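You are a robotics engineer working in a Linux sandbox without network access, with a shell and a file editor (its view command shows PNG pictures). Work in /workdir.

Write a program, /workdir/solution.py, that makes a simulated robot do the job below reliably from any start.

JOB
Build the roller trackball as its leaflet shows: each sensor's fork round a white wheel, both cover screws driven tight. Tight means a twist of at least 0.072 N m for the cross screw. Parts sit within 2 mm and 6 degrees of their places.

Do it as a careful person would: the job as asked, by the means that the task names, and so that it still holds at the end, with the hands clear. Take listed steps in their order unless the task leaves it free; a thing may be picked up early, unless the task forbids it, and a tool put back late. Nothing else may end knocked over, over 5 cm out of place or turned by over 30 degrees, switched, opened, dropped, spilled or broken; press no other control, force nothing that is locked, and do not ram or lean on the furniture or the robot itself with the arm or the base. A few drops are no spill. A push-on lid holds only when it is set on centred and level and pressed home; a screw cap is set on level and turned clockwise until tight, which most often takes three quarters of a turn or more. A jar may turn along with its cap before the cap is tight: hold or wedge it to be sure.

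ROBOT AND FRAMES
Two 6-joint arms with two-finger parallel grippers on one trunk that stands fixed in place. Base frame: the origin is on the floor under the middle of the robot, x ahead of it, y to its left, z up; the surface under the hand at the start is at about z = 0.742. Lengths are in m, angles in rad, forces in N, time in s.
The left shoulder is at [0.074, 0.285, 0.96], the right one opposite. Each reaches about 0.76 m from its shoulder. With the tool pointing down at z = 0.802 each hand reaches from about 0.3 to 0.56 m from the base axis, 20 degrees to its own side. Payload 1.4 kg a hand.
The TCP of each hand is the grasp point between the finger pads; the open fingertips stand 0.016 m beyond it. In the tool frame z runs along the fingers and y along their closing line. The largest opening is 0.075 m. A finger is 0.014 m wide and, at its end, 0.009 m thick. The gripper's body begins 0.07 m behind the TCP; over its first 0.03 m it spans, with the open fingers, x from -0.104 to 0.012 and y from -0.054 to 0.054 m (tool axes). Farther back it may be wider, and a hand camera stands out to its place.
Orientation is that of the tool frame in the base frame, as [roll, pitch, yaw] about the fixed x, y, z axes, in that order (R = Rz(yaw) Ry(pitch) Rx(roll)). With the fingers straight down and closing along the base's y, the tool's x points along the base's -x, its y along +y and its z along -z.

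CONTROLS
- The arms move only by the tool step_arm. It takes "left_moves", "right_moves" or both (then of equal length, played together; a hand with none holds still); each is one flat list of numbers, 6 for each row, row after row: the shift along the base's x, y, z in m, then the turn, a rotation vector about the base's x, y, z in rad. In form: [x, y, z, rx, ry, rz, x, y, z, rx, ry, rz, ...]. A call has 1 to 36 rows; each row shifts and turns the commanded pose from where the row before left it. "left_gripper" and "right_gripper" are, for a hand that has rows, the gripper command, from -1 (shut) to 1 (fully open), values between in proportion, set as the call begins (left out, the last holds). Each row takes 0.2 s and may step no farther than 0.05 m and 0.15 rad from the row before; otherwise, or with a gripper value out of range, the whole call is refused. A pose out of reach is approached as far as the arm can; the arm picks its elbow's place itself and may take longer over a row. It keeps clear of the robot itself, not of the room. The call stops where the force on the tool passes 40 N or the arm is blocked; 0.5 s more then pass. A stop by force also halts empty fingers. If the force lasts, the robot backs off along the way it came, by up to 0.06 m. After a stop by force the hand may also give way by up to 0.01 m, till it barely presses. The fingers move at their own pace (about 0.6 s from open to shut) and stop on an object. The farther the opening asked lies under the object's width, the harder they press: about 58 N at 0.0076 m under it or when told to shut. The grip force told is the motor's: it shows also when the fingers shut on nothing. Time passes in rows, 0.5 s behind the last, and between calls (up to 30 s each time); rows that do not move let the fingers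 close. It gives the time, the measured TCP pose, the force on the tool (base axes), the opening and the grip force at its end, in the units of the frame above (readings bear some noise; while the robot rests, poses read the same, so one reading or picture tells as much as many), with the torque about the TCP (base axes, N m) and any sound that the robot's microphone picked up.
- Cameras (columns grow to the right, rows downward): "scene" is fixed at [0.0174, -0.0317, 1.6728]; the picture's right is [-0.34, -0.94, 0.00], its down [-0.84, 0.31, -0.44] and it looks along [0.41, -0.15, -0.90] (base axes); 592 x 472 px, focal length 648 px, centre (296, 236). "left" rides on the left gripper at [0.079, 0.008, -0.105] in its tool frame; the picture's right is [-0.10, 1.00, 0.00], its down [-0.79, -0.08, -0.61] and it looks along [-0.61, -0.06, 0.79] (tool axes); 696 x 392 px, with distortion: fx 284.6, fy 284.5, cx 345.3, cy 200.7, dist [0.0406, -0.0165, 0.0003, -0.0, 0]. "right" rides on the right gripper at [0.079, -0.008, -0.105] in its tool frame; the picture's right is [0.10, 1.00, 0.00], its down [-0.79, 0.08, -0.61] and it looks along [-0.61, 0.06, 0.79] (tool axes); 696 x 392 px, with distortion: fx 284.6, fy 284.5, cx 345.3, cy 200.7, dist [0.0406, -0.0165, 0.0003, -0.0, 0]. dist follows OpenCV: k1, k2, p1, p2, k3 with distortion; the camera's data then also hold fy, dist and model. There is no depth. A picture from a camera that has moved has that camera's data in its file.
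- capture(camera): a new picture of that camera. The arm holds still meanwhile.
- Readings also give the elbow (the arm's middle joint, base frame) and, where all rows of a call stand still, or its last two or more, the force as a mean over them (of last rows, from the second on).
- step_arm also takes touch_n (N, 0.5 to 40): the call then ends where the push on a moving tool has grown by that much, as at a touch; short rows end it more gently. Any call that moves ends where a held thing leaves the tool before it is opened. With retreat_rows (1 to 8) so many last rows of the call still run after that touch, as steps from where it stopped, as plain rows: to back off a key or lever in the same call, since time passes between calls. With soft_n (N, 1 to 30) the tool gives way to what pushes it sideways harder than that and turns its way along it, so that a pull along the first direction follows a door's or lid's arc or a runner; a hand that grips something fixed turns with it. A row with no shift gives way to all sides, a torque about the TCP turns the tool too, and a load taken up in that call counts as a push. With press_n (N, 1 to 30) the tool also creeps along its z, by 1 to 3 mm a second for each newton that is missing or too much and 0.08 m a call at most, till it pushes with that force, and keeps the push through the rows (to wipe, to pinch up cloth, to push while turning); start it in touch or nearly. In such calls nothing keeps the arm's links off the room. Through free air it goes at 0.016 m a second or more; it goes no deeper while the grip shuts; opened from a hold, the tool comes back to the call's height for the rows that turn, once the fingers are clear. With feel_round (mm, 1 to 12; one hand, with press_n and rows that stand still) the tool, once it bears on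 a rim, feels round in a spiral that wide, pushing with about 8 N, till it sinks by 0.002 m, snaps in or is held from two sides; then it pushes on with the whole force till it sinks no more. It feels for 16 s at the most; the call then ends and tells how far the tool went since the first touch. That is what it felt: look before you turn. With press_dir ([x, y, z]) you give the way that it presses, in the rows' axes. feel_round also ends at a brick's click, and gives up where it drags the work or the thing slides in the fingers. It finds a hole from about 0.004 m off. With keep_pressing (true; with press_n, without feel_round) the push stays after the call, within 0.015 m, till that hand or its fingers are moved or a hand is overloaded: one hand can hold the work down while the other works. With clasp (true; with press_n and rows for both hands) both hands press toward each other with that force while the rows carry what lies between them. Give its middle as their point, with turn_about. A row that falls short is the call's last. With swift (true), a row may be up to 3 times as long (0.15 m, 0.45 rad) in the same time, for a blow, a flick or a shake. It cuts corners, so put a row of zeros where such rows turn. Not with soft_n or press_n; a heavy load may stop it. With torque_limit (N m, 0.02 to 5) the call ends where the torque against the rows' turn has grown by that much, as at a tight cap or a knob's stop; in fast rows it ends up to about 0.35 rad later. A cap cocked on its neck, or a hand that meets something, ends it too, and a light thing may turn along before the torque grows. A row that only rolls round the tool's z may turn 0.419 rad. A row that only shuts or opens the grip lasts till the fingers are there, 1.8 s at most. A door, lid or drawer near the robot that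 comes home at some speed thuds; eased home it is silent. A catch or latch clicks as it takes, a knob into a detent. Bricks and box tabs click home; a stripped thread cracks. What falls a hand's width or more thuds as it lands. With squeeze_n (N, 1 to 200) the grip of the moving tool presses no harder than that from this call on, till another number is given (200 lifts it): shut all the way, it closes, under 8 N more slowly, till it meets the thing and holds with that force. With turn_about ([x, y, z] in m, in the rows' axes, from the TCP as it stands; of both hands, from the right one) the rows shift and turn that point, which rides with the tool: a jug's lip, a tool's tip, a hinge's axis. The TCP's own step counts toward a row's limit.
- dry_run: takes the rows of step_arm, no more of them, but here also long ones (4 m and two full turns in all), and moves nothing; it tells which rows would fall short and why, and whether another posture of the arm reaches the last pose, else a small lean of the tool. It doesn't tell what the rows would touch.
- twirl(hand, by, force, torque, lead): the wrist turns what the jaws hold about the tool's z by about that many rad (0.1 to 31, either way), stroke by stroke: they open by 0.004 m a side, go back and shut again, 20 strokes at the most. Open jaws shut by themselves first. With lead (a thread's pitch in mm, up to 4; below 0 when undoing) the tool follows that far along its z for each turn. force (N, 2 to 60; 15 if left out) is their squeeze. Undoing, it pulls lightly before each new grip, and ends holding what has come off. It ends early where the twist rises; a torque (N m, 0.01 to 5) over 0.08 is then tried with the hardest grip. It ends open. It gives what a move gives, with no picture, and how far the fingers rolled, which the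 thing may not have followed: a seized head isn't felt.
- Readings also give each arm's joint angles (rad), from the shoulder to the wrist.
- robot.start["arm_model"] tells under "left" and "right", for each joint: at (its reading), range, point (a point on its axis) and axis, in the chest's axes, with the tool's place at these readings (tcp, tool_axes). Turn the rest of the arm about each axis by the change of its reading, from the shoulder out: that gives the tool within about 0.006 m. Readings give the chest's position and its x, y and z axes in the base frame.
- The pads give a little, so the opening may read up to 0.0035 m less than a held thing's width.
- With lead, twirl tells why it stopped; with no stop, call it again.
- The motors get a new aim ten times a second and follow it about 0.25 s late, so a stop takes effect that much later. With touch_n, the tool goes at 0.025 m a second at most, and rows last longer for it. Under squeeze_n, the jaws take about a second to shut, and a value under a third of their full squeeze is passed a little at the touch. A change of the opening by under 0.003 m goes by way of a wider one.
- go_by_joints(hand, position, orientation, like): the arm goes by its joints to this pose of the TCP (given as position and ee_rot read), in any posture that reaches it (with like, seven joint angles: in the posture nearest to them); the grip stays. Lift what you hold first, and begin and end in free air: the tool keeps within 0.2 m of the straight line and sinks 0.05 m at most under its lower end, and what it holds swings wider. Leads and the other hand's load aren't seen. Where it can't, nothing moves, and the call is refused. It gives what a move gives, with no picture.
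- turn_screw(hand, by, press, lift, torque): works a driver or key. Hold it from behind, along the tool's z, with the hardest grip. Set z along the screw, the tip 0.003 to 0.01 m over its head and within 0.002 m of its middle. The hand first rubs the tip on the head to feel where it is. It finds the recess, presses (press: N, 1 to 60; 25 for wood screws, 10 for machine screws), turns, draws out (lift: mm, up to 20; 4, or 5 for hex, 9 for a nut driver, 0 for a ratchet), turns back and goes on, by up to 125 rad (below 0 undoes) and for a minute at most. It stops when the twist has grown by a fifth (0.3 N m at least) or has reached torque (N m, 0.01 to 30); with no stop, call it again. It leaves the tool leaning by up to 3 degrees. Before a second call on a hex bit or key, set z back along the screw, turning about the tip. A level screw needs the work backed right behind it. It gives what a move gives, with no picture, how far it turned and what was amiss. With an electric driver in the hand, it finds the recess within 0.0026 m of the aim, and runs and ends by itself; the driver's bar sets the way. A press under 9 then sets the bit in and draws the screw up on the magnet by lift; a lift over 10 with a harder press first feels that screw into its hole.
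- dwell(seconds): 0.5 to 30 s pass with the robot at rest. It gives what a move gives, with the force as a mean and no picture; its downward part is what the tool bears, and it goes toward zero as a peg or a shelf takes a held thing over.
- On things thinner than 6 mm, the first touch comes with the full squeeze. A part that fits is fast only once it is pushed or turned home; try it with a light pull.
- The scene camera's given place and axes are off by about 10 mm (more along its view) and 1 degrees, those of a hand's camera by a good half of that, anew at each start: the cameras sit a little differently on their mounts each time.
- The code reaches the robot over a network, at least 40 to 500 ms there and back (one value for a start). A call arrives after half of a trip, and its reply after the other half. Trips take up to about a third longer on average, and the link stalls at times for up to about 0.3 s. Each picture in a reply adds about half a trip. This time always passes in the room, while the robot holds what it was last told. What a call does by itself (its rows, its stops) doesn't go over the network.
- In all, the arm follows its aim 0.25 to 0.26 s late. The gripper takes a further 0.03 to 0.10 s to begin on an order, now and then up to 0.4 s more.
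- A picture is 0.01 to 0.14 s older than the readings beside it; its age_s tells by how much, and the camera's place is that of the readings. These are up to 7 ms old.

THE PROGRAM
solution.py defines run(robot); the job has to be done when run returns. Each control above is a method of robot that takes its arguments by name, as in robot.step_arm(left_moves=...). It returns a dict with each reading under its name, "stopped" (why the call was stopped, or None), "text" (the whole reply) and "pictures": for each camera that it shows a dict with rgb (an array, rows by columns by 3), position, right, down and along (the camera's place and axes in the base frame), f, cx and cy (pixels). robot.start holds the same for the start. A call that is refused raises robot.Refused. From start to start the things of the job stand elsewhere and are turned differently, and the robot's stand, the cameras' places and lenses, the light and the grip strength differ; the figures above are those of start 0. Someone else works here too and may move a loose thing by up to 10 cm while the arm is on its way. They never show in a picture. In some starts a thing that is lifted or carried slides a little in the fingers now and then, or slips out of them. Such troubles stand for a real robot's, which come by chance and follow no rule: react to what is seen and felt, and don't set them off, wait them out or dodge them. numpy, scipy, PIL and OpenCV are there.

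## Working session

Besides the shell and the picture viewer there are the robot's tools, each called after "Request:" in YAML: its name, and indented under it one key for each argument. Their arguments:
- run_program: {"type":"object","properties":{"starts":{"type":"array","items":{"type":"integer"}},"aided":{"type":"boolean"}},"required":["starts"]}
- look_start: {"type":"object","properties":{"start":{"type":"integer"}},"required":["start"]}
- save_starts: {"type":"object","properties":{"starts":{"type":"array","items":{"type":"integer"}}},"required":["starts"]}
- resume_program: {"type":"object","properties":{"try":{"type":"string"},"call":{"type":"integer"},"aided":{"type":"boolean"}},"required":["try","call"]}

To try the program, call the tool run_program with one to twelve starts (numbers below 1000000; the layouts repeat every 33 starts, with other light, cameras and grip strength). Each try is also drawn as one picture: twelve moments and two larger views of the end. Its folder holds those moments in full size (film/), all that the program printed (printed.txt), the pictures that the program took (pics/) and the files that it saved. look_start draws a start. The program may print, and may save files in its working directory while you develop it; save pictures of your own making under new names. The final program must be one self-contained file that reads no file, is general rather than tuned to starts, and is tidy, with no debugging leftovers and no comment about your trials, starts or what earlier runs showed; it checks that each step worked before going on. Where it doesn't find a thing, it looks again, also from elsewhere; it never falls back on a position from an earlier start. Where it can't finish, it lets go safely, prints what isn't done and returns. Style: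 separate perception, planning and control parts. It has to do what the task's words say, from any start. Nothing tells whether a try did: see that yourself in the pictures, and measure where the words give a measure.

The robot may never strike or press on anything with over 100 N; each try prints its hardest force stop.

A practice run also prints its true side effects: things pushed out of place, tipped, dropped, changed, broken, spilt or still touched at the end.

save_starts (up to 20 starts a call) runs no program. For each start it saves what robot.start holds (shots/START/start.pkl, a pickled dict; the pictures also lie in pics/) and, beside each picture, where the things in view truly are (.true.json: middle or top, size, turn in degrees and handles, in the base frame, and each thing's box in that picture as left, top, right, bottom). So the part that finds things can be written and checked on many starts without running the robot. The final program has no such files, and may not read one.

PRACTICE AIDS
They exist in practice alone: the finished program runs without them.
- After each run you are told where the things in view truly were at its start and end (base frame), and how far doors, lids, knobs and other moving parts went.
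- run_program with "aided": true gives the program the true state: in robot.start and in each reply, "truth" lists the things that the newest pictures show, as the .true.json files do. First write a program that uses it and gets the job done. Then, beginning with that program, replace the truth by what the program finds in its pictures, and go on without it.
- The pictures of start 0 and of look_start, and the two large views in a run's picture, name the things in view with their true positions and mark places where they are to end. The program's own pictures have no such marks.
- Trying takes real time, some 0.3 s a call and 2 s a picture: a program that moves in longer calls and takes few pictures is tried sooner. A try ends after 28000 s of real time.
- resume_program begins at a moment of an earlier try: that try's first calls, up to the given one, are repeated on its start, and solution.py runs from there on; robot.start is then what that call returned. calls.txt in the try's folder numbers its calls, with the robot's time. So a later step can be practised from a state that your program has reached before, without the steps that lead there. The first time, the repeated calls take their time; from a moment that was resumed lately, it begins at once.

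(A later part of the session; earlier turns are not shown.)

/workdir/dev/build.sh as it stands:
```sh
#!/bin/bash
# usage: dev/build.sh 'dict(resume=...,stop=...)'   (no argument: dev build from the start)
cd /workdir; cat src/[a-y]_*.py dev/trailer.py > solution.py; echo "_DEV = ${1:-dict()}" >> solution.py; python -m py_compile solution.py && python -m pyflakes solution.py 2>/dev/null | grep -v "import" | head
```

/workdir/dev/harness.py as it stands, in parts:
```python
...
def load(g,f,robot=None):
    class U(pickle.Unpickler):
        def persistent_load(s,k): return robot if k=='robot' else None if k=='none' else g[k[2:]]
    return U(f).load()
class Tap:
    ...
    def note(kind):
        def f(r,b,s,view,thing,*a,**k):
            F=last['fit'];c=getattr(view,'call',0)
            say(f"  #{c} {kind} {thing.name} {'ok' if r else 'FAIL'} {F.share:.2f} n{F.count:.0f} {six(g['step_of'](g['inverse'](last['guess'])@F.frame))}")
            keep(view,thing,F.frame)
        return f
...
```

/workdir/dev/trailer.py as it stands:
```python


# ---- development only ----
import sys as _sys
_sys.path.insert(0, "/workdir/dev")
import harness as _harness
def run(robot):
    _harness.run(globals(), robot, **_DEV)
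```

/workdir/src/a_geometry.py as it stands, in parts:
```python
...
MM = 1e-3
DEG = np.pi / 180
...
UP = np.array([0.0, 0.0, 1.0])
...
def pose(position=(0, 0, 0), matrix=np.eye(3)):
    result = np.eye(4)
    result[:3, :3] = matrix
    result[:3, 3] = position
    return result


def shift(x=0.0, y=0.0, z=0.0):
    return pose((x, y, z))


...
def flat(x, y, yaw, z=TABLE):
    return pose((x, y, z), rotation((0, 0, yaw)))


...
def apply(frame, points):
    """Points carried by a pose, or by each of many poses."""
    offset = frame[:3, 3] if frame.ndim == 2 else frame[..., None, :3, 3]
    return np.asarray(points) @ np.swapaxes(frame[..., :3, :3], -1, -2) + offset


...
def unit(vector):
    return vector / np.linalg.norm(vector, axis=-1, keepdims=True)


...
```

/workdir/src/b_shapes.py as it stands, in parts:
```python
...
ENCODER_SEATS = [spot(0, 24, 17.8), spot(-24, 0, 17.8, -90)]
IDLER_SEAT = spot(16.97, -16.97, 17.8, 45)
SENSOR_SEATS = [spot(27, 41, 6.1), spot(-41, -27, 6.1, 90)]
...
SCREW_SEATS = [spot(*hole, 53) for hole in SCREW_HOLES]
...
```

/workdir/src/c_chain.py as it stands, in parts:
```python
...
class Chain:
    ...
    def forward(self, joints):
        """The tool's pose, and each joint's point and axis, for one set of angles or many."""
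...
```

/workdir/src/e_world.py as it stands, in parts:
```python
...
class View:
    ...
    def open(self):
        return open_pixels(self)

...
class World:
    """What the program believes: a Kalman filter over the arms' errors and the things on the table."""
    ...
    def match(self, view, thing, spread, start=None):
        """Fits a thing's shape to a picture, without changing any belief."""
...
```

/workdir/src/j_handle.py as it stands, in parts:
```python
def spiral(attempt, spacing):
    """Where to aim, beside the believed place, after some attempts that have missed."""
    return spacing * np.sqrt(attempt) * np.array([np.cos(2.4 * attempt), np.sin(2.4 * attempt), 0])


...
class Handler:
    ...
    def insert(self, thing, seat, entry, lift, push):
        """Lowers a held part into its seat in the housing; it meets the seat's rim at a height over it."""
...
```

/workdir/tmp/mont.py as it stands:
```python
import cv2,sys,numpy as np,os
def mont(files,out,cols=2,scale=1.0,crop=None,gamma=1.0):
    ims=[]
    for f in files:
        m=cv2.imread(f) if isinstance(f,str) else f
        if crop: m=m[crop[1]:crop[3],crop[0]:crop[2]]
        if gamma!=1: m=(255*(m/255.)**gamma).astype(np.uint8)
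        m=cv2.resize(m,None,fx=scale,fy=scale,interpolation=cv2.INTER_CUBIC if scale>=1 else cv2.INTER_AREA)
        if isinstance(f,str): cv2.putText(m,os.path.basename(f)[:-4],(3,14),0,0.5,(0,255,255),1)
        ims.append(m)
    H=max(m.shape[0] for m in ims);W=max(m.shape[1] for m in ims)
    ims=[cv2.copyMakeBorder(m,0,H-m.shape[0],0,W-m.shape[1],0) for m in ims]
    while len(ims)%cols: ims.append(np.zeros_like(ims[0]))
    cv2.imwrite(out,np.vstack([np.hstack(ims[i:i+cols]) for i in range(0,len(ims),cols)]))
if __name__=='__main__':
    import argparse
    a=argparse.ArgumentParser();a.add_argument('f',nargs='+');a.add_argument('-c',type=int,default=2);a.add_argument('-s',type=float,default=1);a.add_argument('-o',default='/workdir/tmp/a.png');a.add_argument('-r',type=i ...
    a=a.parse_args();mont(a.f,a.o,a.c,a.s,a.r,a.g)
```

```bash
cd /workdir; cat > tmp/t41.py <<'E'
import sys,re;sys.path.insert(0,'/workdir/dev')
from lib import *
def T(r,n): return [t for t in r.get('truth',[]) if n in t['name']]
for run in sys.argv[1:]:
    S,L=pickle.load(open(f'/workdir/runs/{run}/log.pkl','rb'));R={c:r for c,n,k,r in L}
    name=None;k=0
    for line in open(f'/workdir/runs/{run}/trace.txt'):
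        m=re.match(r'  take (.*) (left|right) tool z \[(.*)\] x',line)
        if m: name,hand=m.group(1),m.group(2);k=0;pitch=m.group(3)
        m=re.match(r'  #(\d+) . move1\d push err \[(.*)\] at',line)
        if m and name and name.split()[0] in('encoder','idler','sensor','screw'):
            r=R[int(m.group(1))];e=np.array(m.group(2).split(),float);h=T(r,'housing')[0];H=flat(*h['centre'][:2],h['yaw']*DEG)
            kind=name.split()[0]
            seats={'encoder':[s@shift(5.95e-3) for s in ENCODER_SEATS],'idler':[IDLER_SEAT],'sensor':[s@shift(0,-3.15e-3,13.9e-3) for s in SENSOR_SEATS],'screw':[s@shift(z=-.01) for s in SCREW_SEATS]}[kind]
            tool=pose(r[hand+'_position'],Rotation.from_euler('xyz',r[hand+'_ee_rot']).as_matrix())
            t=min([t for t in T(r,{'encoder':'roller','idler':'roller'}.get(kind,kind)) if t['size'][0]<.1],key=lambda t:np.linalg.norm(np.array(t['centre'])-apply(tool,[0,0,.016])))
            d=min([np.array(t['centre'])-(H@s)[:3,3] for s in seats],key=np.linalg.norm)/MM
            x=unit(tool[:3,0]*[1,1,0]);y=np.cross(UP,x);A=np.array([x,y,UP])
            b=spiral(k%7,.6)+e[:3];k+=1
            print(run[4:],m.group(1),name,hand[0],'true',(A@d).round(1),'believed',(A@b).round(1),'diff',(A@(d-b))[:2].round(1))
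E
OMP_NUM_THREADS=1 python tmp/t41.py 036_start0 036_start2 036_start5 036_start9 036_start10 | sed 's/  */ /g; s/ roller//'
```

```text
start0 93 encoder 2 r true [-3.7 0.3 4.2] believed [-2.3 -0.3 5. ] diff [-1.3 0.6]
start0 101 encoder 2 r true [-4.5 -1.5 4.2] believed [-2.9 -1. 4.6] diff [-1.6 -0.5]
start0 108 encoder 2 r true [-2.8 -0.1 4.2] believed [-1. 0.8 4.5] diff [-1.7 -0.9]
start0 113 encoder 2 r true [-5.4 -1.1 4.2] believed [-3.4 -0.8 4.8] diff [-2. -0.3]
start0 121 encoder 2 r true [-0.5 -0. 0.2] believed [ 1.1 -0. 1.2] diff [-1.6 0. ]
start0 145 encoder 1 r true [0.3 0.1 0.2] believed [-0.8 -0.3 0.1] diff [1.1 0.4]
start0 171 idler r true [-0. 0.6 0.2] believed [-0.2 0. 0.7] diff [0.2 0.6]
start0 190 sensor 2 r true [0.1 0.5 4. ] believed [ 0.1 0.9 -1.6] diff [ 0. -0.4]
start0 209 sensor 1 r true [ 0.5 0.3 10. ] believed [0.1 0.8 3.5] diff [ 0.3 -0.5]
start0 216 sensor 1 r true [-0.9 -0.2 10. ] believed [ 0. -0.8 3.1] diff [-0.9 0.6]
start0 223 sensor 1 r true [-0.4 0.7 5. ] believed [ 0.2 0.3 -1.9] diff [-0.6 0.4]
start2 57 encoder 2 r true [-0.5 0.3 0.2] believed [-0.5 -0.1 0.5] diff [0. 0.4]
start2 83 encoder 1 l true [-1.6 -1. 4.2] believed [-0.6 -1.1 5.2] diff [-1. 0.1]
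start2 92 encoder 1 l true [-1. -0.1 4.2] believed [-0.5 -0.7 5.1] diff [-0.5 0.6]
start2 106 encoder 1 l true [-0.2 -0.7 0.2] believed [ 0.1 -0.9 1.4] diff [-0.3 0.3]
start2 132 idler r true [-0.4 0. 0.2] believed [0.1 0.4 0.8] diff [-0.5 -0.4]
start2 153 sensor 2 r true [2.8 0.9 5. ] believed [ 1.2 -0.3 -2.7] diff [1.6 1.2]
start2 161 sensor 2 r true [2.3 0.1 5. ] believed [ 0.5 -0.9 -2.4] diff [1.8 1. ]
start2 172 sensor 2 r true [1.9 1.4 5. ] believed [-0.2 0.9 -2.7] diff [2. 0.5]
start2 180 sensor 2 r true [0.5 1. 6. ] believed [-0.9 -0.1 -1.7] diff [1.4 1.1]
start2 188 sensor 2 r true [2.3 0.1 5. ] believed [ 0.5 -0.3 -2.7] diff [1.8 0.4]
start2 198 sensor 2 r true [-2.1 2.5 11. ] believed [-3.3 1.9 3.3] diff [1.2 0.6]
start2 204 sensor 2 r true [2.3 0.1 5. ] believed [ 0.6 -0.3 -2.6] diff [1.7 0.4]
start2 217 sensor 2 r true [2.3 0.2 5. ] believed [ 0.6 0.3 -2.6] diff [ 1.7 -0.1]
start2 227 sensor 2 r true [2.3 0.2 6. ] believed [ 1.2 0.1 -1.8] diff [1.1 0.1]
start2 236 sensor 2 r true [2.7 1. 5. ] believed [ 0.4 0.2 -2.6] diff [2.3 0.8]
start2 244 sensor 2 r true [1.4 0.6 5. ] believed [ 0.4 -0.5 -2.1] diff [1. 1.]
start2 254 sensor 2 r true [2.7 1. 5. ] believed [ 0.2 -0.7 -2. ] diff [2.5 1.6]
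start2 278 sensor 1 r true [0.5 0. 5. ] believed [-0.4 -0.5 -1.3] diff [1. 0.5]
start5 47 encoder 1 l true [-1.3 0.1 4.2] believed [-1.3 0.1 5.3] diff [ 0. -0.]
start5 54 encoder 1 l true [-0.1 0.8 0.2] believed [ 0.7 -0.2 1.2] diff [-0.8 1.1]
start5 75 encoder 2 r true [ 0.5 -0.5 0.2] believed [-0.2 0.1 1.1] diff [ 0.7 -0.6]
start9 63 encoder 2 r true [-0.4 0.7 0.2] believed [-0.1 0.7 1.6] diff [-0.3 0. ]
start9 87 encoder 1 r true [ 0.3 -0. 0.2] believed [1.5 0.1 1.6] diff [-1.2 -0.2]
start9 109 idler r true [-0. -0. 0.2] believed [-0.1 -0.4 0.6] diff [0.1 0.4]
start9 131 sensor 1 r true [0.4 0.8 5. ] believed [ 0.5 0.2 -1.6] diff [-0.1 0.6]
start9 160 sensor 2 r true [1. 0.8 5. ] believed [ 0.2 0.2 -1.6] diff [0.8 0.6]
start9 234 screw 2 r true [-0.4 1.3 3. ] believed [ 0.6 0.2 -3.3] diff [-1. 1.1]
start9 257 screw 1 r true [0. 0. 3.] believed [-0.6 -0.5 -2.9] diff [0.7 0.6]
start10 62 encoder 1 l true [ 0. -0.3 0.2] believed [0.1 0.2 0.8] diff [-0.1 -0.5]
start10 86 encoder 2 r true [-2.1 0.3 4.2] believed [-1.4 -0.4 5.4] diff [-0.7 0.8]
start10 93 encoder 2 r true [-2.8 -1.5 4.2] believed [-1.2 -0.5 5.3] diff [-1.6 -1. ]
start10 101 encoder 2 r true [-2.1 0.3 4.2] believed [-1.6 1. 5.2] diff [-0.5 -0.7]
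start10 110 encoder 2 r true [-3.4 -0.2 4.2] believed [-2. -1.2 5.2] diff [-1.4 0.9]
start10 120 encoder 2 r true [-0.2 -0.4 0.2] believed [2. 0.4 1.7] diff [-2.2 -0.8]
start10 144 idler r true [0.2 0.2 0.2] believed [-0.2 -0.4 0.8] diff [0.4 0.6]
start10 163 sensor 1 r true [ 1.1 -0. 5. ] believed [ 0.2 -0.6 -2.3] diff [0.9 0.6]
start10 173 sensor 1 r true [1.1 0. 5. ] believed [-0. -1. -2.] diff [1.1 1. ]
start10 181 sensor 1 r true [ 2. -0.5 5. ] believed [ 1.1 -0.7 -1.8] diff [0.8 0.3]
start10 189 sensor 1 r true [0.1 0.3 4. ] believed [-0.5 -0.7 -2.6] diff [0.7 1. ]
start10 237 sensor 2 r true [0.4 0.1 5. ] believed [ 0.8 -0.3 -0.9] diff [-0.4 0.4]
```

```bash
cd /workdir
cat dev/layout.py tmp/t12.py; ls shots/6 shots/6/pics; python - <<'E'
import cv2,numpy as np,glob
ims=[]
for s in (6,16,19,21,24,11):
    im=cv2.imread(glob.glob(f'/workdir/shots/{s}/pics/*scene.png')[0]);im=cv2.resize(im[40:400,60:560],None,fx=1.1,fy=1.1,interpolation=cv2.INTER_CUBIC);cv2.putText(im,str(s),(4,20),0,.7,(0,0,255),2);ims.append(im)
cv2.imwrite('/workdir/tmp/v.png',np.vstack([np.hstack(ims[:3]),np.hstack(ims[3:])]))
E
```

```text
from lib import *
def layout(s):
    """world + planner from the truth of a start"""
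    st=shot(s);W=World(st);T=truths(s);S=Survey(W);N={t['name']:t for t in T}
    def put(n,sh,F): t=Thing(n,sh,F);W.set_down(t);return t
    def fl(t): return flat(*t['centre'][:2],t['yaw']*DEG)
    put('housing',HOUSING,fl(N['trackball housing']));put('cover',COVER,fl(N['trackball cover']))
    if 'blue screwdriver' in N: put('driver',DRIVER,fl(N['blue screwdriver'])@LYING_DRIVER)
    e=N.get('brass idler roller')
    R=levelled(flat(*e['centre'][:2],(e['yaw']+90)*DEG)@inverse(ROLLER_RESTS[2]))
    if np.sin(yaw_of(R))>0: R=levelled(flat(*e['centre'][:2],(e['yaw']-90)*DEG)@inverse(ROLLER_RESTS[2]))
    rest=put('rest',REST,R)
    for n,sh,f in zip(('encoder 1','encoder 2','idler','screw 1','screw 2'),(ENCODER,ENCODER,IDLER,SCREW,SCREW),ROLLER_RESTS+SCREW_RESTS): W.things[n]=Thing(n,sh,f,rest)
    put('ball',BALL,shift(*N['red ball']['centre']))
    for i,t in enumerate([t for t in T if 'sensor' in t['name']][:2]): put(f'sensor {i+1}',SENSOR,fl(t))
    P=CHART.places(np.indices(CHART.size).transpose(1,2,0));L=apply(inverse(R),np.dstack([P,P[...,:1]*0+TABLE]))
    S.heights=np.clip(2.75*(L[...,1]-.052-.035),0,.27)*(P[...,1]>R[1,3]-.3)
    S.heights=np.maximum(S.heights,.06*((P[...,1]>.23)&(P[...,0]>.42)))
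    for t in T:
        if 'tray' in t['name']: S.heights=np.maximum(S.heights,.04*(np.linalg.norm(P-t['centre'][:2],axis=2)<.035))
    S.bare=(S.heights==0)&(P[...,0]>W.things['housing'].frame[0,3]-.09)&(P[...,1]<.12)&(P[...,1]>-.5)
    return W,S,Planner(W,S)
import sys;sys.path.insert(0,'/workdir/dev')
from layout import *
import time
for s in map(int,sys.argv[1:]):
    W,S,P=layout(s);T=W.things
    H=T['housing'];out=f'{s:2d} ({H.frame[0,3]:.2f},{H.frame[1,3]:.2f},{yaw_of(H.frame)/DEG:4.0f})';t0=time.time()
    G=[([T['encoder 1'],T['encoder 2']],ENCODER_SEATS),([T['idler']],[IDLER_SEAT]),([T['sensor 1'],T['sensor 2']],SENSOR_SEATS)]
    poses,costs=P.stations(H,G);c,h,g,k=P.transfer(H,poses,costs,.05);out+=f' n{len(poses):3d} stay {costs[0]:4.0f} best {costs.min():4.1f} mv {c:4.1f}'
    if c+3<costs[0]: H.frame=poses[k];out+=f' {h.name[0]}({H.frame[0,3]:.2f},{H.frame[1,3]:.2f},{yaw_of(H.frame)/DEG:4.0f})'
    else: out+=' '*19
    out+=f' {time.time()-t0:2.0f}s'
    for parts,seats in G:
        seats=list(seats)
        tab={(p.name,i):P.transfer(p,[H.frame@st@y for y in symmetries_of(p.shape)]) for p in parts for i,st in enumerate(seats)}
        o=min(itertools.permutations(range(len(seats))),key=lambda o:sum(min(tab[p.name,i][0],20) for p,i in zip(parts,o)))
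        for p,i in zip(parts,o):
            c,h,g,k=tab[p.name,i]
            if c>8 and p.shape is SENSOR:
                ps,ex=P.relay(p,H.frame@seats[i]);c,h,g,k=P.transfer(p,ps,ex);out+='|R'
            else: out+='| '
            out+=f'{h.name[0]}{c:4.1f}' if h else 'NONE '
            p.carrier,p.frame=H,seats[i]
    print(out,f'r {P.screw_reach(H.frame):.2f}',flush=True)
shots/6:
pics
start.pkl

shots/6/pics:
000_left.json
000_left.png
000_left.true.json
000_right.json
000_right.png
000_right.true.json
000_scene.json
000_scene.png
000_scene.true.json
```

View /workdir/tmp/v.png

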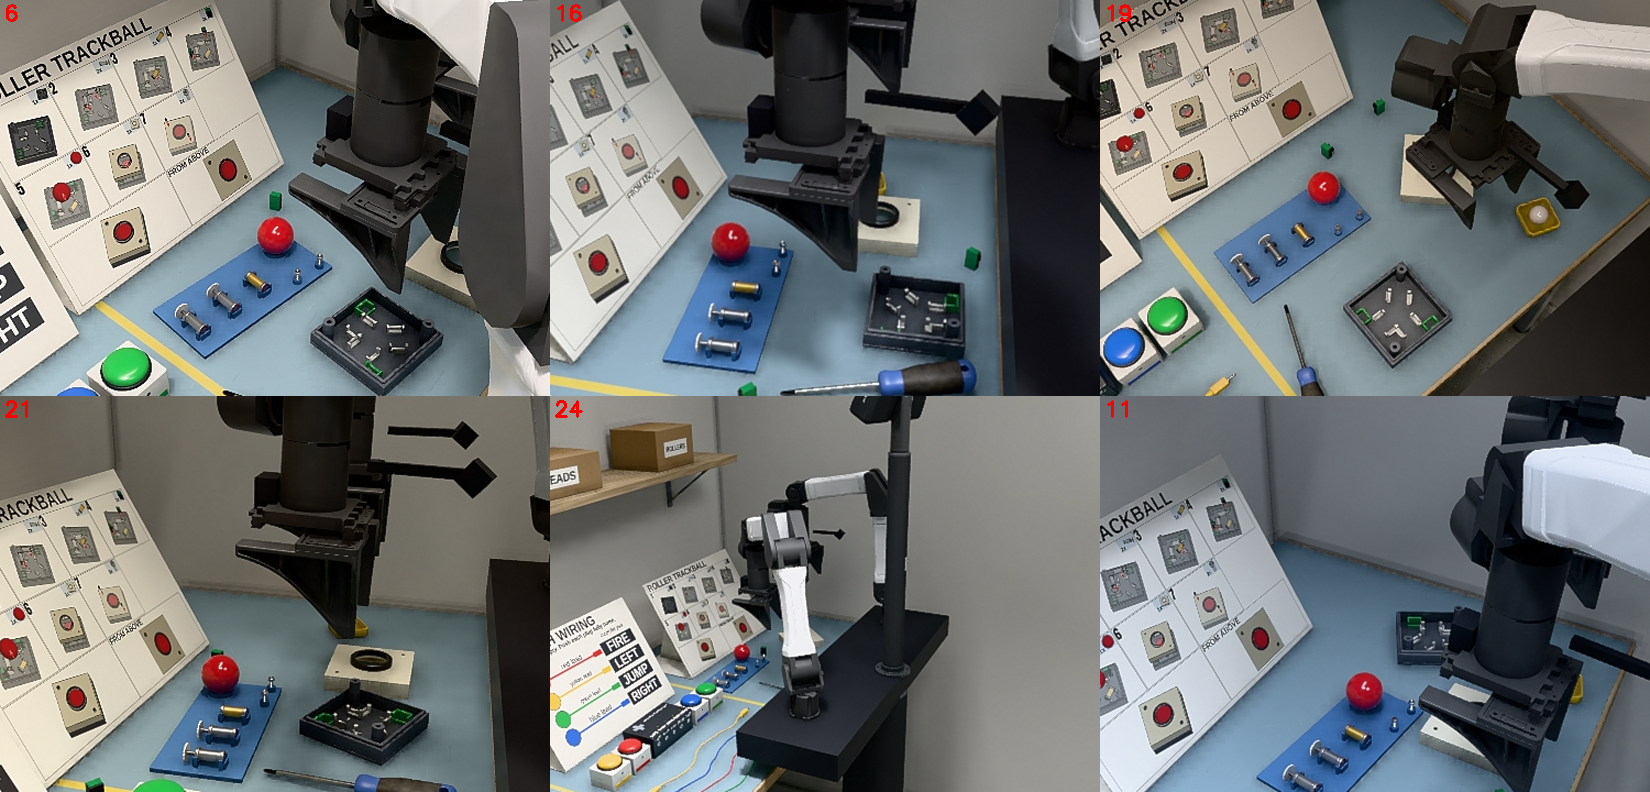

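```bash
cd /workdir; dev/build.sh 'dict(stop=1)'
```

```text
(no output)
```

Request:
run_program:
  starts: [6,11,16,19,21,24]
  aided: true

```text
start 6: the program ran to its end; ended at 91 s after 27 calls; force stops 0; side effects: none; picture: runs/037_start6/film.png
truly, at the start (base frame, m): trackball housing middle [0.336, -0.006, 0.762], turned -96.0 degrees; encoder roller middle [0.522, 0.118, 0.76], turned -97.0 degrees; encoder roller middle [0.516, 0.067, 0.76], turned -97.0 degrees; brass idler roller middle [0.505, 0.017, 0.76], turned -96.0 degrees; optical fork sensor middle [0.597, -0.134, 0.756], turned 19.0 degrees; optical fork sensor middle [0.479, -0.245, 0.756], turned 92.0 degrees; red ball middle [0.533, -0.055, 0.775], turned 84.0 degrees; trackball cover middle [0.321, -0.186, 0.757], turned -177.0 degrees; cross screw middle [0.472, -0.026, 0.758], turned 84.0 degrees; cross screw middle [0.467, -0.067, 0.758], turned 84.0 degrees; white trackball middle [0.33, -0.322, 0.76], turned 107.0 degrees; yellow parts tray middle [0.33, -0.322, 0.75], turned 107.0 degrees; blue screwdriver middle [0.331, 0.139, 0.757], turned 16.0 degrees; green plug middle [0.258, 0.231, 0.748], turned -90.0 degrees; red plug middle [0.303, 0.231, 0.748], turned -90.0 degrees; blue plug middle [0.348, 0.231, 0.748], turned -90.0 degrees
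truly, at the end (base frame, m): trackball housing middle [0.336, -0.006, 0.762], turned -96.0 degrees; encoder roller middle [0.522, 0.118, 0.76], turned -97.0 degrees; encoder roller middle [0.516, 0.067, 0.76], turned -97.0 degrees; brass idler roller middle [0.505, 0.017, 0.76], turned -96.0 degrees; optical fork sensor middle [0.597, -0.134, 0.756], turned 19.0 degrees; optical fork sensor middle [0.479, -0.245, 0.756], turned 92.0 degrees; red ball middle [0.533, -0.055, 0.775], turned 84.0 degrees; trackball cover middle [0.321, -0.186, 0.757], turned -177.0 degrees; cross screw middle [0.472, -0.026, 0.758], turned 84.0 degrees; cross screw middle [0.467, -0.067, 0.758], turned 84.0 degrees; roller rest middle [0.518, 0.026, 0.751], turned -96.0 degrees; trackball leaflet middle [0.746, -0.012, 0.875], turned -89.0 degrees; blue plug middle [0.348, 0.231, 0.748], turned -90.0 degrees; yellow plug middle [0.393, 0.231, 0.748], turned -90.0 degrees; blue screwdriver middle [0.331, 0.139, 0.757], turned 16.0 degrees
reached the end: 27 calls, 12 pictures, t 91, real 121

start 11: the program ran to its end; ended at 84 s after 27 calls; force stops 0; side effects: none; picture: runs/037_start11/film.png
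truly, at the start (base frame, m): trackball housing middle [0.525, -0.326, 0.762], turned 118.0 degrees; encoder roller middle [0.537, 0.023, 0.76], turned -96.0 degrees; encoder roller middle [0.531, -0.028, 0.76], turned -96.0 degrees; brass idler roller middle [0.52, -0.078, 0.76], turned -96.0 degrees; optical fork sensor middle [0.341, -0.016, 0.756], turned -149.0 degrees; optical fork sensor middle [0.318, -0.071, 0.756], turned -42.0 degrees; red ball middle [0.542, -0.137, 0.779], turned -101.0 degrees; trackball cover middle [0.393, -0.175, 0.757], turned -90.0 degrees; cross screw middle [0.487, -0.121, 0.758], turned 84.0 degrees; cross screw middle [0.482, -0.163, 0.758], turned 84.0 degrees; white trackball middle [0.318, -0.316, 0.76], turned 106.0 degrees; yellow parts tray middle [0.318, -0.316, 0.75], turned 106.0 degrees; blue screwdriver middle [0.389, 0.121, 0.757], turned -5.0 degrees; green plug middle [0.308, 0.231, 0.748], turned -90.0 degrees; red plug middle [0.353, 0.231, 0.748], turned -90.0 degrees; blue plug middle [0.398, 0.231, 0.748], turned -90.0 degrees
truly, at the end (base frame, m): trackball housing middle [0.525, -0.326, 0.762], turned 118.0 degrees; encoder roller middle [0.537, 0.023, 0.76], turned -96.0 degrees; encoder roller middle [0.531, -0.028, 0.76], turned -96.0 degrees; brass idler roller middle [0.52, -0.078, 0.76], turned -96.0 degrees; optical fork sensor middle [0.341, -0.016, 0.756], turned -149.0 degrees; optical fork sensor middle [0.318, -0.071, 0.756], turned -42.0 degrees; red ball middle [0.542, -0.137, 0.779], turned -101.0 degrees; trackball cover middle [0.393, -0.175, 0.757], turned -90.0 degrees; cross screw middle [0.487, -0.121, 0.758], turned 84.0 degrees; cross screw middle [0.482, -0.163, 0.758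], turned 84.0 degrees; blue screwdriver middle [0.389, 0.121, 0.757], turned -5.0 degrees; roller rest middle [0.533, -0.07, 0.751], turned -96.0 degrees; red plug middle [0.353, 0.231, 0.748], turned -90.0 degrees; green plug middle [0.308, 0.231, 0.748], turned -90.0 degrees; yellow plug middle [0.443, 0.231, 0.748], turned -90.0 degrees; white trackball middle [0.318, -0.316, 0.76], turned 106.0 degrees
reached the end: 27 calls, 12 pictures, t 84, real 117

start 16: the program ran to its end; ended at 391 s after 136 calls; force stops 0; side effects: none; picture: runs/037_start16/film.png
truly, at the start (base frame, m): trackball housing middle [0.253, -0.01, 0.762], turned 2.0 degrees; encoder roller middle [0.461, 0.095, 0.76], turned -88.0 degrees; encoder roller middle [0.463, 0.044, 0.76], turned -88.0 degrees; brass idler roller middle [0.459, -0.007, 0.76], turned -88.0 degrees; optical fork sensor middle [0.412, 0.154, 0.756], turned 46.0 degrees; optical fork sensor middle [0.188, -0.134, 0.756], turned -34.0 degrees; red ball middle [0.497, -0.074, 0.775], turned 92.0 degrees; trackball cover middle [0.32, -0.191, 0.757], turned -87.0 degrees; cross screw middle [0.432, -0.054, 0.758], turned 92.0 degrees; cross screw middle [0.434, -0.096, 0.758], turned 92.0 degrees; blue screwdriver middle [0.283, 0.11, 0.757], turned 16.0 degrees; blue plug middle [0.298, 0.231, 0.748], turned -90.0 degrees; yellow plug middle [0.343, 0.231, 0.748], turned -90.0 degrees; red plug middle [0.253, 0.231, 0.748], turned -90.0 degrees; roller rest middle [0.47, 0.003, 0.751], turned -88.0 degrees; white trackball middle [0.349, -0.298, 0.76], turned 101.0 degrees
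truly, at the end (base frame, m): trackball housing middle [0.253, -0.01, 0.762], turned 2.0 degrees; encoder roller middle [0.461, 0.095, 0.76], turned -88.0 degrees; encoder roller middle [0.463, 0.044, 0.76], turned -88.0 degrees; brass idler roller middle [0.459, -0.007, 0.76], turned -88.0 degrees; optical fork sensor middle [0.188, -0.134, 0.756], turned -34.0 degrees; red ball middle [0.497, -0.074, 0.775], turned 92.0 degrees; trackball cover middle [0.32, -0.191, 0.757], turned -87.0 degrees; cross screw middle [0.432, -0.054, 0.758], turned 92.0 degrees; cross screw middle [0.434, -0.096, 0.758], turned 92.0 degrees; white trackball middle [0.349, -0.298, 0.76], turned 101.0 degrees; yellow parts tray middle [0.349, -0.298, 0.75], turned 101.0 degrees; blue screwdriver middle [0.283, 0.11, 0.757], turned 16.0 degrees; wiring chart middle [0.669, 0.425, 0.875], turned -90.0 degrees
#24 find the parts: stopped in row 22 (right hand): the arm was blocked (forearm on something outside); the commanded pose is now the measured one
#40 find the parts: stopped in row 20 (right hand): the arm was blocked (forearm on something outside); the commanded pose is now the measured one
#79 find the parts: stopped in row 7 (right hand): the arm was blocked (forearm on something outside); the commanded pose is now the measured one
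#109 find the parts: stopped in row 8 (right hand): the arm was blocked (forearm on something outside); the commanded pose is now the measured one
#136 find the parts: stopped in row 20 (right hand): the arm was blocked (forearm on something outside); the commanded pose is now the measured one
FAILED in 0 find the parts RuntimeError('gave up') call 136

start 19: the program ran to its end; ended at 79 s after 26 calls; force stops 0; side effects: none; picture: runs/037_start19/film.png
truly, at the start (base frame, m): trackball housing middle [0.313, -0.024, 0.762], turned -1.0 degrees; encoder roller middle [0.508, 0.106, 0.76], turned -91.0 degrees; encoder roller middle [0.507, 0.055, 0.76], turned -91.0 degrees; brass idler roller middle [0.5, 0.005, 0.76], turned -91.0 degrees; optical fork sensor middle [0.594, -0.12, 0.756], turned 7.0 degrees; optical fork sensor middle [0.607, -0.238, 0.756], turned 89.0 degrees; red ball middle [0.534, -0.065, 0.775], turned 89.0 degrees; trackball cover middle [0.453, -0.231, 0.757], turned -135.0 degrees; cross screw middle [0.471, -0.041, 0.758], turned 89.0 degrees; cross screw middle [0.47, -0.083, 0.758], turned 89.0 degrees; white trackball middle [0.292, -0.293, 0.76], turned 70.0 degrees; yellow parts tray middle [0.292, -0.293, 0.75], turned 70.0 degrees; green plug middle [0.258, 0.231, 0.748], turned -90.0 degrees; red plug middle [0.303, 0.231, 0.748], turned -90.0 degrees; blue plug middle [0.348, 0.231, 0.748], turned -90.0 degrees; yellow plug middle [0.393, 0.231, 0.748], turned -90.0 degrees
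truly, at the end (base frame, m): trackball housing middle [0.313, -0.024, 0.762], turned -1.0 degrees; encoder roller middle [0.508, 0.106, 0.76], turned -91.0 degrees; encoder roller middle [0.507, 0.055, 0.76], turned -91.0 degrees; brass idler roller middle [0.5, 0.005, 0.76], turned -91.0 degrees; optical fork sensor middle [0.594, -0.12, 0.756], turned 7.0 degrees; optical fork sensor middle [0.607, -0.238, 0.756], turned 89.0 degrees; red ball middle [0.534, -0.065, 0.775], turned 89.0 degrees; trackball cover middle [0.453, -0.231, 0.757], turned -135.0 degrees; cross screw middle [0.471, -0.041, 0.758], turned 89.0 degrees; cross screw middle [0.47, -0.083, 0.758], turned 89.0 degrees; roller rest middle [0.512, 0.014, 0.751], turned -91.0 degrees; trackball leaflet middle [0.749, -0.012, 0.875], turned -91.0 degrees; green plug middle [0.258, 0.231, 0.748], turned -90.0 degrees; red plug middle [0.303, 0.231, 0.748], turned -90.0 degrees; blue plug middle [0.348, 0.231, 0.748], turned -90.0 degrees; white trackball middle [0.292, -0.293, 0.76], turned 70.0 degrees
reached the end: 26 calls, 12 pictures, t 79, real 102

start 21: the program ran to its end; ended at 92 s after 28 calls; force stops 0; side effects: none; picture: runs/037_start21/film.png
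truly, at the start (base frame, m): trackball housing middle [0.304, -0.028, 0.762], turned 156.0 degrees; encoder roller middle [0.461, 0.099, 0.76], turned -87.0 degrees; encoder roller middle [0.464, 0.048, 0.76], turned -87.0 degrees; brass idler roller middle [0.46, -0.003, 0.76], turned -87.0 degrees; optical fork sensor middle [0.542, 0.194, 0.756], turned -127.0 degrees; optical fork sensor middle [0.533, -0.15, 0.756], turned 170.0 degrees; red ball middle [0.5, -0.069, 0.775], turned 93.0 degrees; trackball cover middle [0.317, -0.182, 0.757], turned -89.0 degrees; cross screw middle [0.435, -0.051, 0.758], turned 93.0 degrees; cross screw middle [0.437, -0.093, 0.758], turned 93.0 degrees; blue screwdriver middle [0.296, 0.106, 0.757], turned -7.0 degrees; blue plug middle [0.298, 0.231, 0.748], turned -90.0 degrees; yellow plug middle [0.343, 0.231, 0.748], turned -90.0 degrees; red plug middle [0.253, 0.231, 0.748], turned -90.0 degrees; roller rest middle [0.472, 0.007, 0.751], turned -87.0 degrees; white trackball middle [0.374, -0.34, 0.76], turned 118.0 degrees
truly, at the end (base frame, m): trackball housing middle [0.304, -0.028, 0.762], turned 156.0 degrees; encoder roller middle [0.461, 0.099, 0.76], turned -87.0 degrees; encoder roller middle [0.464, 0.048, 0.76], turned -87.0 degrees; brass idler roller middle [0.46, -0.003, 0.76], turned -87.0 degrees; optical fork sensor middle [0.542, 0.194, 0.756], turned -127.0 degrees; optical fork sensor middle [0.533, -0.15, 0.756], turned 170.0 degrees; red ball middle [0.5, -0.069, 0.775], turned 93.0 degrees; trackball cover middle [0.317, -0.182, 0.757], turned -89.0 degrees; cross screw middle [0.435, -0.051, 0.758], turned 93.0 degrees; cross screw middle [0.437, -0.093, 0.758], turned 93.0 degrees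; yellow plug middle [0.343, 0.231, 0.748], turned -90.0 degrees; roller rest middle [0.472, 0.007, 0.751], turned -87.0 degrees; wiring chart middle [0.669, 0.425, 0.875], turned -90.0 degrees; white trackball middle [0.374, -0.34, 0.76], turned 118.0 degrees; blue plug middle [0.298, 0.231, 0.748], turned -90.0 degrees; trackball leaflet middle [0.683, -0.026, 0.875], turned -95.0 degrees
reached the end: 28 calls, 12 pictures, t 92, real 123

start 24: the program ran to its end; ended at 90 s after 27 calls; force stops 0; side effects: none; picture: runs/037_start24/film.png
truly, at the start (base frame, m): trackball housing middle [0.226, -0.097, 0.762], turned 22.0 degrees; encoder roller middle [0.43, 0.076, 0.76], turned -90.0 degrees; encoder roller middle [0.43, 0.025, 0.76], turned -90.0 degrees; brass idler roller middle [0.425, -0.026, 0.76], turned -90.0 degrees; optical fork sensor middle [0.214, -0.256, 0.756], turned -109.0 degrees; optical fork sensor middle [0.428, -0.166, 0.756], turned -171.0 degrees; red ball middle [0.461, -0.094, 0.775], turned 90.0 degrees; trackball cover middle [0.365, -0.302, 0.757], turned 138.0 degrees; cross screw middle [0.397, -0.072, 0.758], turned 90.0 degrees; cross screw middle [0.397, -0.114, 0.758], turned 90.0 degrees; blue screwdriver middle [0.245, 0.035, 0.757], turned -12.0 degrees; blue plug middle [0.248, 0.181, 0.748], turned -90.0 degrees; yellow plug middle [0.293, 0.181, 0.748], turned -90.0 degrees; red plug middle [0.203, 0.181, 0.748], turned -90.0 degrees; roller rest middle [0.437, -0.016, 0.751], turned -90.0 degrees; trackball leaflet middle [0.622, -0.146, 0.875], turned -92.0 degrees
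truly, at the end (base frame, m): trackball housing middle [0.226, -0.097, 0.762], turned 22.0 degrees; encoder roller middle [0.43, 0.076, 0.76], turned -90.0 degrees; encoder roller middle [0.43, 0.025, 0.76], turned -90.0 degrees; brass idler roller middle [0.425, -0.026, 0.76], turned -90.0 degrees; optical fork sensor middle [0.214, -0.256, 0.756], turned -109.0 degrees; optical fork sensor middle [0.428, -0.166, 0.756], turned -171.0 degrees; red ball middle [0.461, -0.094, 0.775], turned 90.0 degrees; trackball cover middle [0.365, -0.302, 0.757], turned 138.0 degrees; cross screw middle [0.397, -0.072, 0.758], turned 90.0 degrees; cross screw middle [0.397, -0.114, 0.758], turned 90.0 degrees; white trackball middle [0.181, -0.373, 0.76], turned 70.0 degrees; yellow parts tray middle [0.181, -0.373, 0.75], turned 70.0 degrees; blue screwdriver middle [0.245, 0.035, 0.757], turned -12.0 degrees; roller rest middle [0.437, -0.016, 0.751], turned -90.0 degrees; yellow plug middle [0.293, 0.181, 0.748], turned -90.0 degrees; wiring chart middle [0.619, 0.375, 0.875], turned -90.0 degrees
reached the end: 27 calls, 12 pictures, t 89, real 115
```

```bash
cd /workdir; grep -v "^  File\|^    \|^$\|obs " runs/037_start16/trace.txt | cut -c1-170 | sed -n '11,22p'; cat > tmp/t42.py <<'E'
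import sys;sys.path.insert(0,'/workdir/dev')
from lib import *
S,L=pickle.load(open('/workdir/runs/037_start16/log.pkl','rb'));W=World(S[0]);ch=W.hands['right'].chain
for c,n,k,r in L:
    if r.get('stopped'):
        W.hands['right'].note(r);t,p,a=ch.forward(W.hands['right'].read)
        print(c,'tcp',t[:3,3].round(3),'z',t[:3,2].round(2),'x',t[:3,0].round(2),'q',W.hands['right'].read.round(2),'pts',p[1:].round(3).tolist(),r['right_force'],r['right_elbow'])
print(ch.limits.T.round(2))
E
OMP_NUM_THREADS=1 python tmp/t42.py; ls runs/037_start16/film
```

```text
  #17 l move6 err [1.9 0.1 1.1 0.1 0.0 0.2] at [331.9 120.1 961.1]
  #19 l move6 err [-0.0 -1.4 -0.2 -0.2 -0.0 0.0] at [410.  118.6 969.8]
  #21 l move15 err [-0.4 1.6 -0.5 0.0 0.1 0.1] at [249.6 421.6 979.5]
  #22 r move19 err [3.0 -0.6 2.6 -0.1 -0.6 -0.4] at [494.6 -72.8 833.7]
  #23 identify [500.6 -67.  772. ] 1.04 n36
#24 step_arm: stopped in row 22 (right hand): the arm was blocked (forearm on something outside); the commanded pose is now the measured one {'time': 83.4, "right joints 
!! #24 find the parts: stopped in row 22 (right hand): the arm was blocked (forearm on something outside); the commanded pose is now the measured one
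  #25 r move4 err [1.5 -0.8 0.4 0.1 0.1 -0.6] at [ 254.2 -396.  1003. ]
#26 go_by_joints: None {'time': 86.7, 'stops so far': 1}
  #27 jaws None -> 74.8 0.1N
  #28 r move6 err [0.7 -2.7 0.6 -0.2 -0.3 0.1] at [ 256.5 -339.2  970.9]
  #30 r move6 err [-0.3 -1.5 -1.0 0.1 -0.1 -0.1] at [ 334.9 -337.2  970.7]
24 tcp [ 0.28 -0.41  0.98] z [ 0.01  0.04 -1.  ] x [-1.    0.09 -0.01] q [-0.44  0.06  1.78  1.31  1.53 -0.35] pts [[0.078, -0.309, 0.96], [0.093, -0.316, 1.224], [0.321, -0.424, 1.216], [0.356, -0.441, 1.142], [0.321, -0.422, 1.107]] [-1.2, 1.8, -0.5] [0.0956, -0.3149, 1.222]
40 tcp [ 0.27 -0.41  0.98] z [-0.04  0.06 -1.  ] x [-0.99  0.14  0.05] q [-0.45  0.07  1.78  1.36  1.53 -0.31] pts [[0.078, -0.309, 0.96], [0.094, -0.316, 1.223], [0.321, -0.426, 1.215], [0.353, -0.441, 1.139], [0.316, -0.422, 1.106]] [1.4, 2.7, 1.1] [0.0938, -0.3163, 1.2272]
79 tcp [ 0.25 -0.41  0.97] z [-0.14  0.07 -0.99] x [-0.98  0.13  0.15] q [-0.45  0.1   1.8   1.4   1.57 -0.31] pts [[0.078, -0.309, 0.96], [0.102, -0.32, 1.223], [0.328, -0.43, 1.201], [0.352, -0.442, 1.121], [0.312, -0.422, 1.093]] [0.3, 0.4, 0.3] [0.1019, -0.3199, 1.2217]
109 tcp [ 0.25 -0.41  0.97] z [-0.12  0.06 -0.99] x [-0.98  0.13  0.13] q [-0.45  0.09  1.8   1.39  1.57 -0.32] pts [[0.078, -0.309, 0.96], [0.099, -0.319, 1.223], [0.325, -0.429, 1.204], [0.351, -0.442, 1.125], [0.311, -0.422, 1.096]] [0.2, 1.0, 0.2] [0.0993, -0.3195, 1.2225]
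136 tcp [ 0.25 -0.41  0.97] z [-0.12  0.06 -0.99] x [-0.98  0.13  0.13] q [-0.45  0.09  1.8   1.39  1.57 -0.32] pts [[0.078, -0.309, 0.96], [0.1, -0.319, 1.223], [0.327, -0.429, 1.203], [0.353, -0.441, 1.124], [0.313, -0.422, 1.095]] [0.3, 0.7, -1.1] [0.1026, -0.3208, 1.2236]
[[-2.58 -1.54  0.44 -1.54  0.03 -2.06]
 [ 3.02  2.06  3.05  1.54  3.11  2.06]]
00_0s.png
01_22s.png
02_72s.png
03_91s.png
04_113s.png
05_134s.png
06_150s.png
07_192s.png
08_229s.png
09_271s.png
10_329s.png
11_391s.png
```

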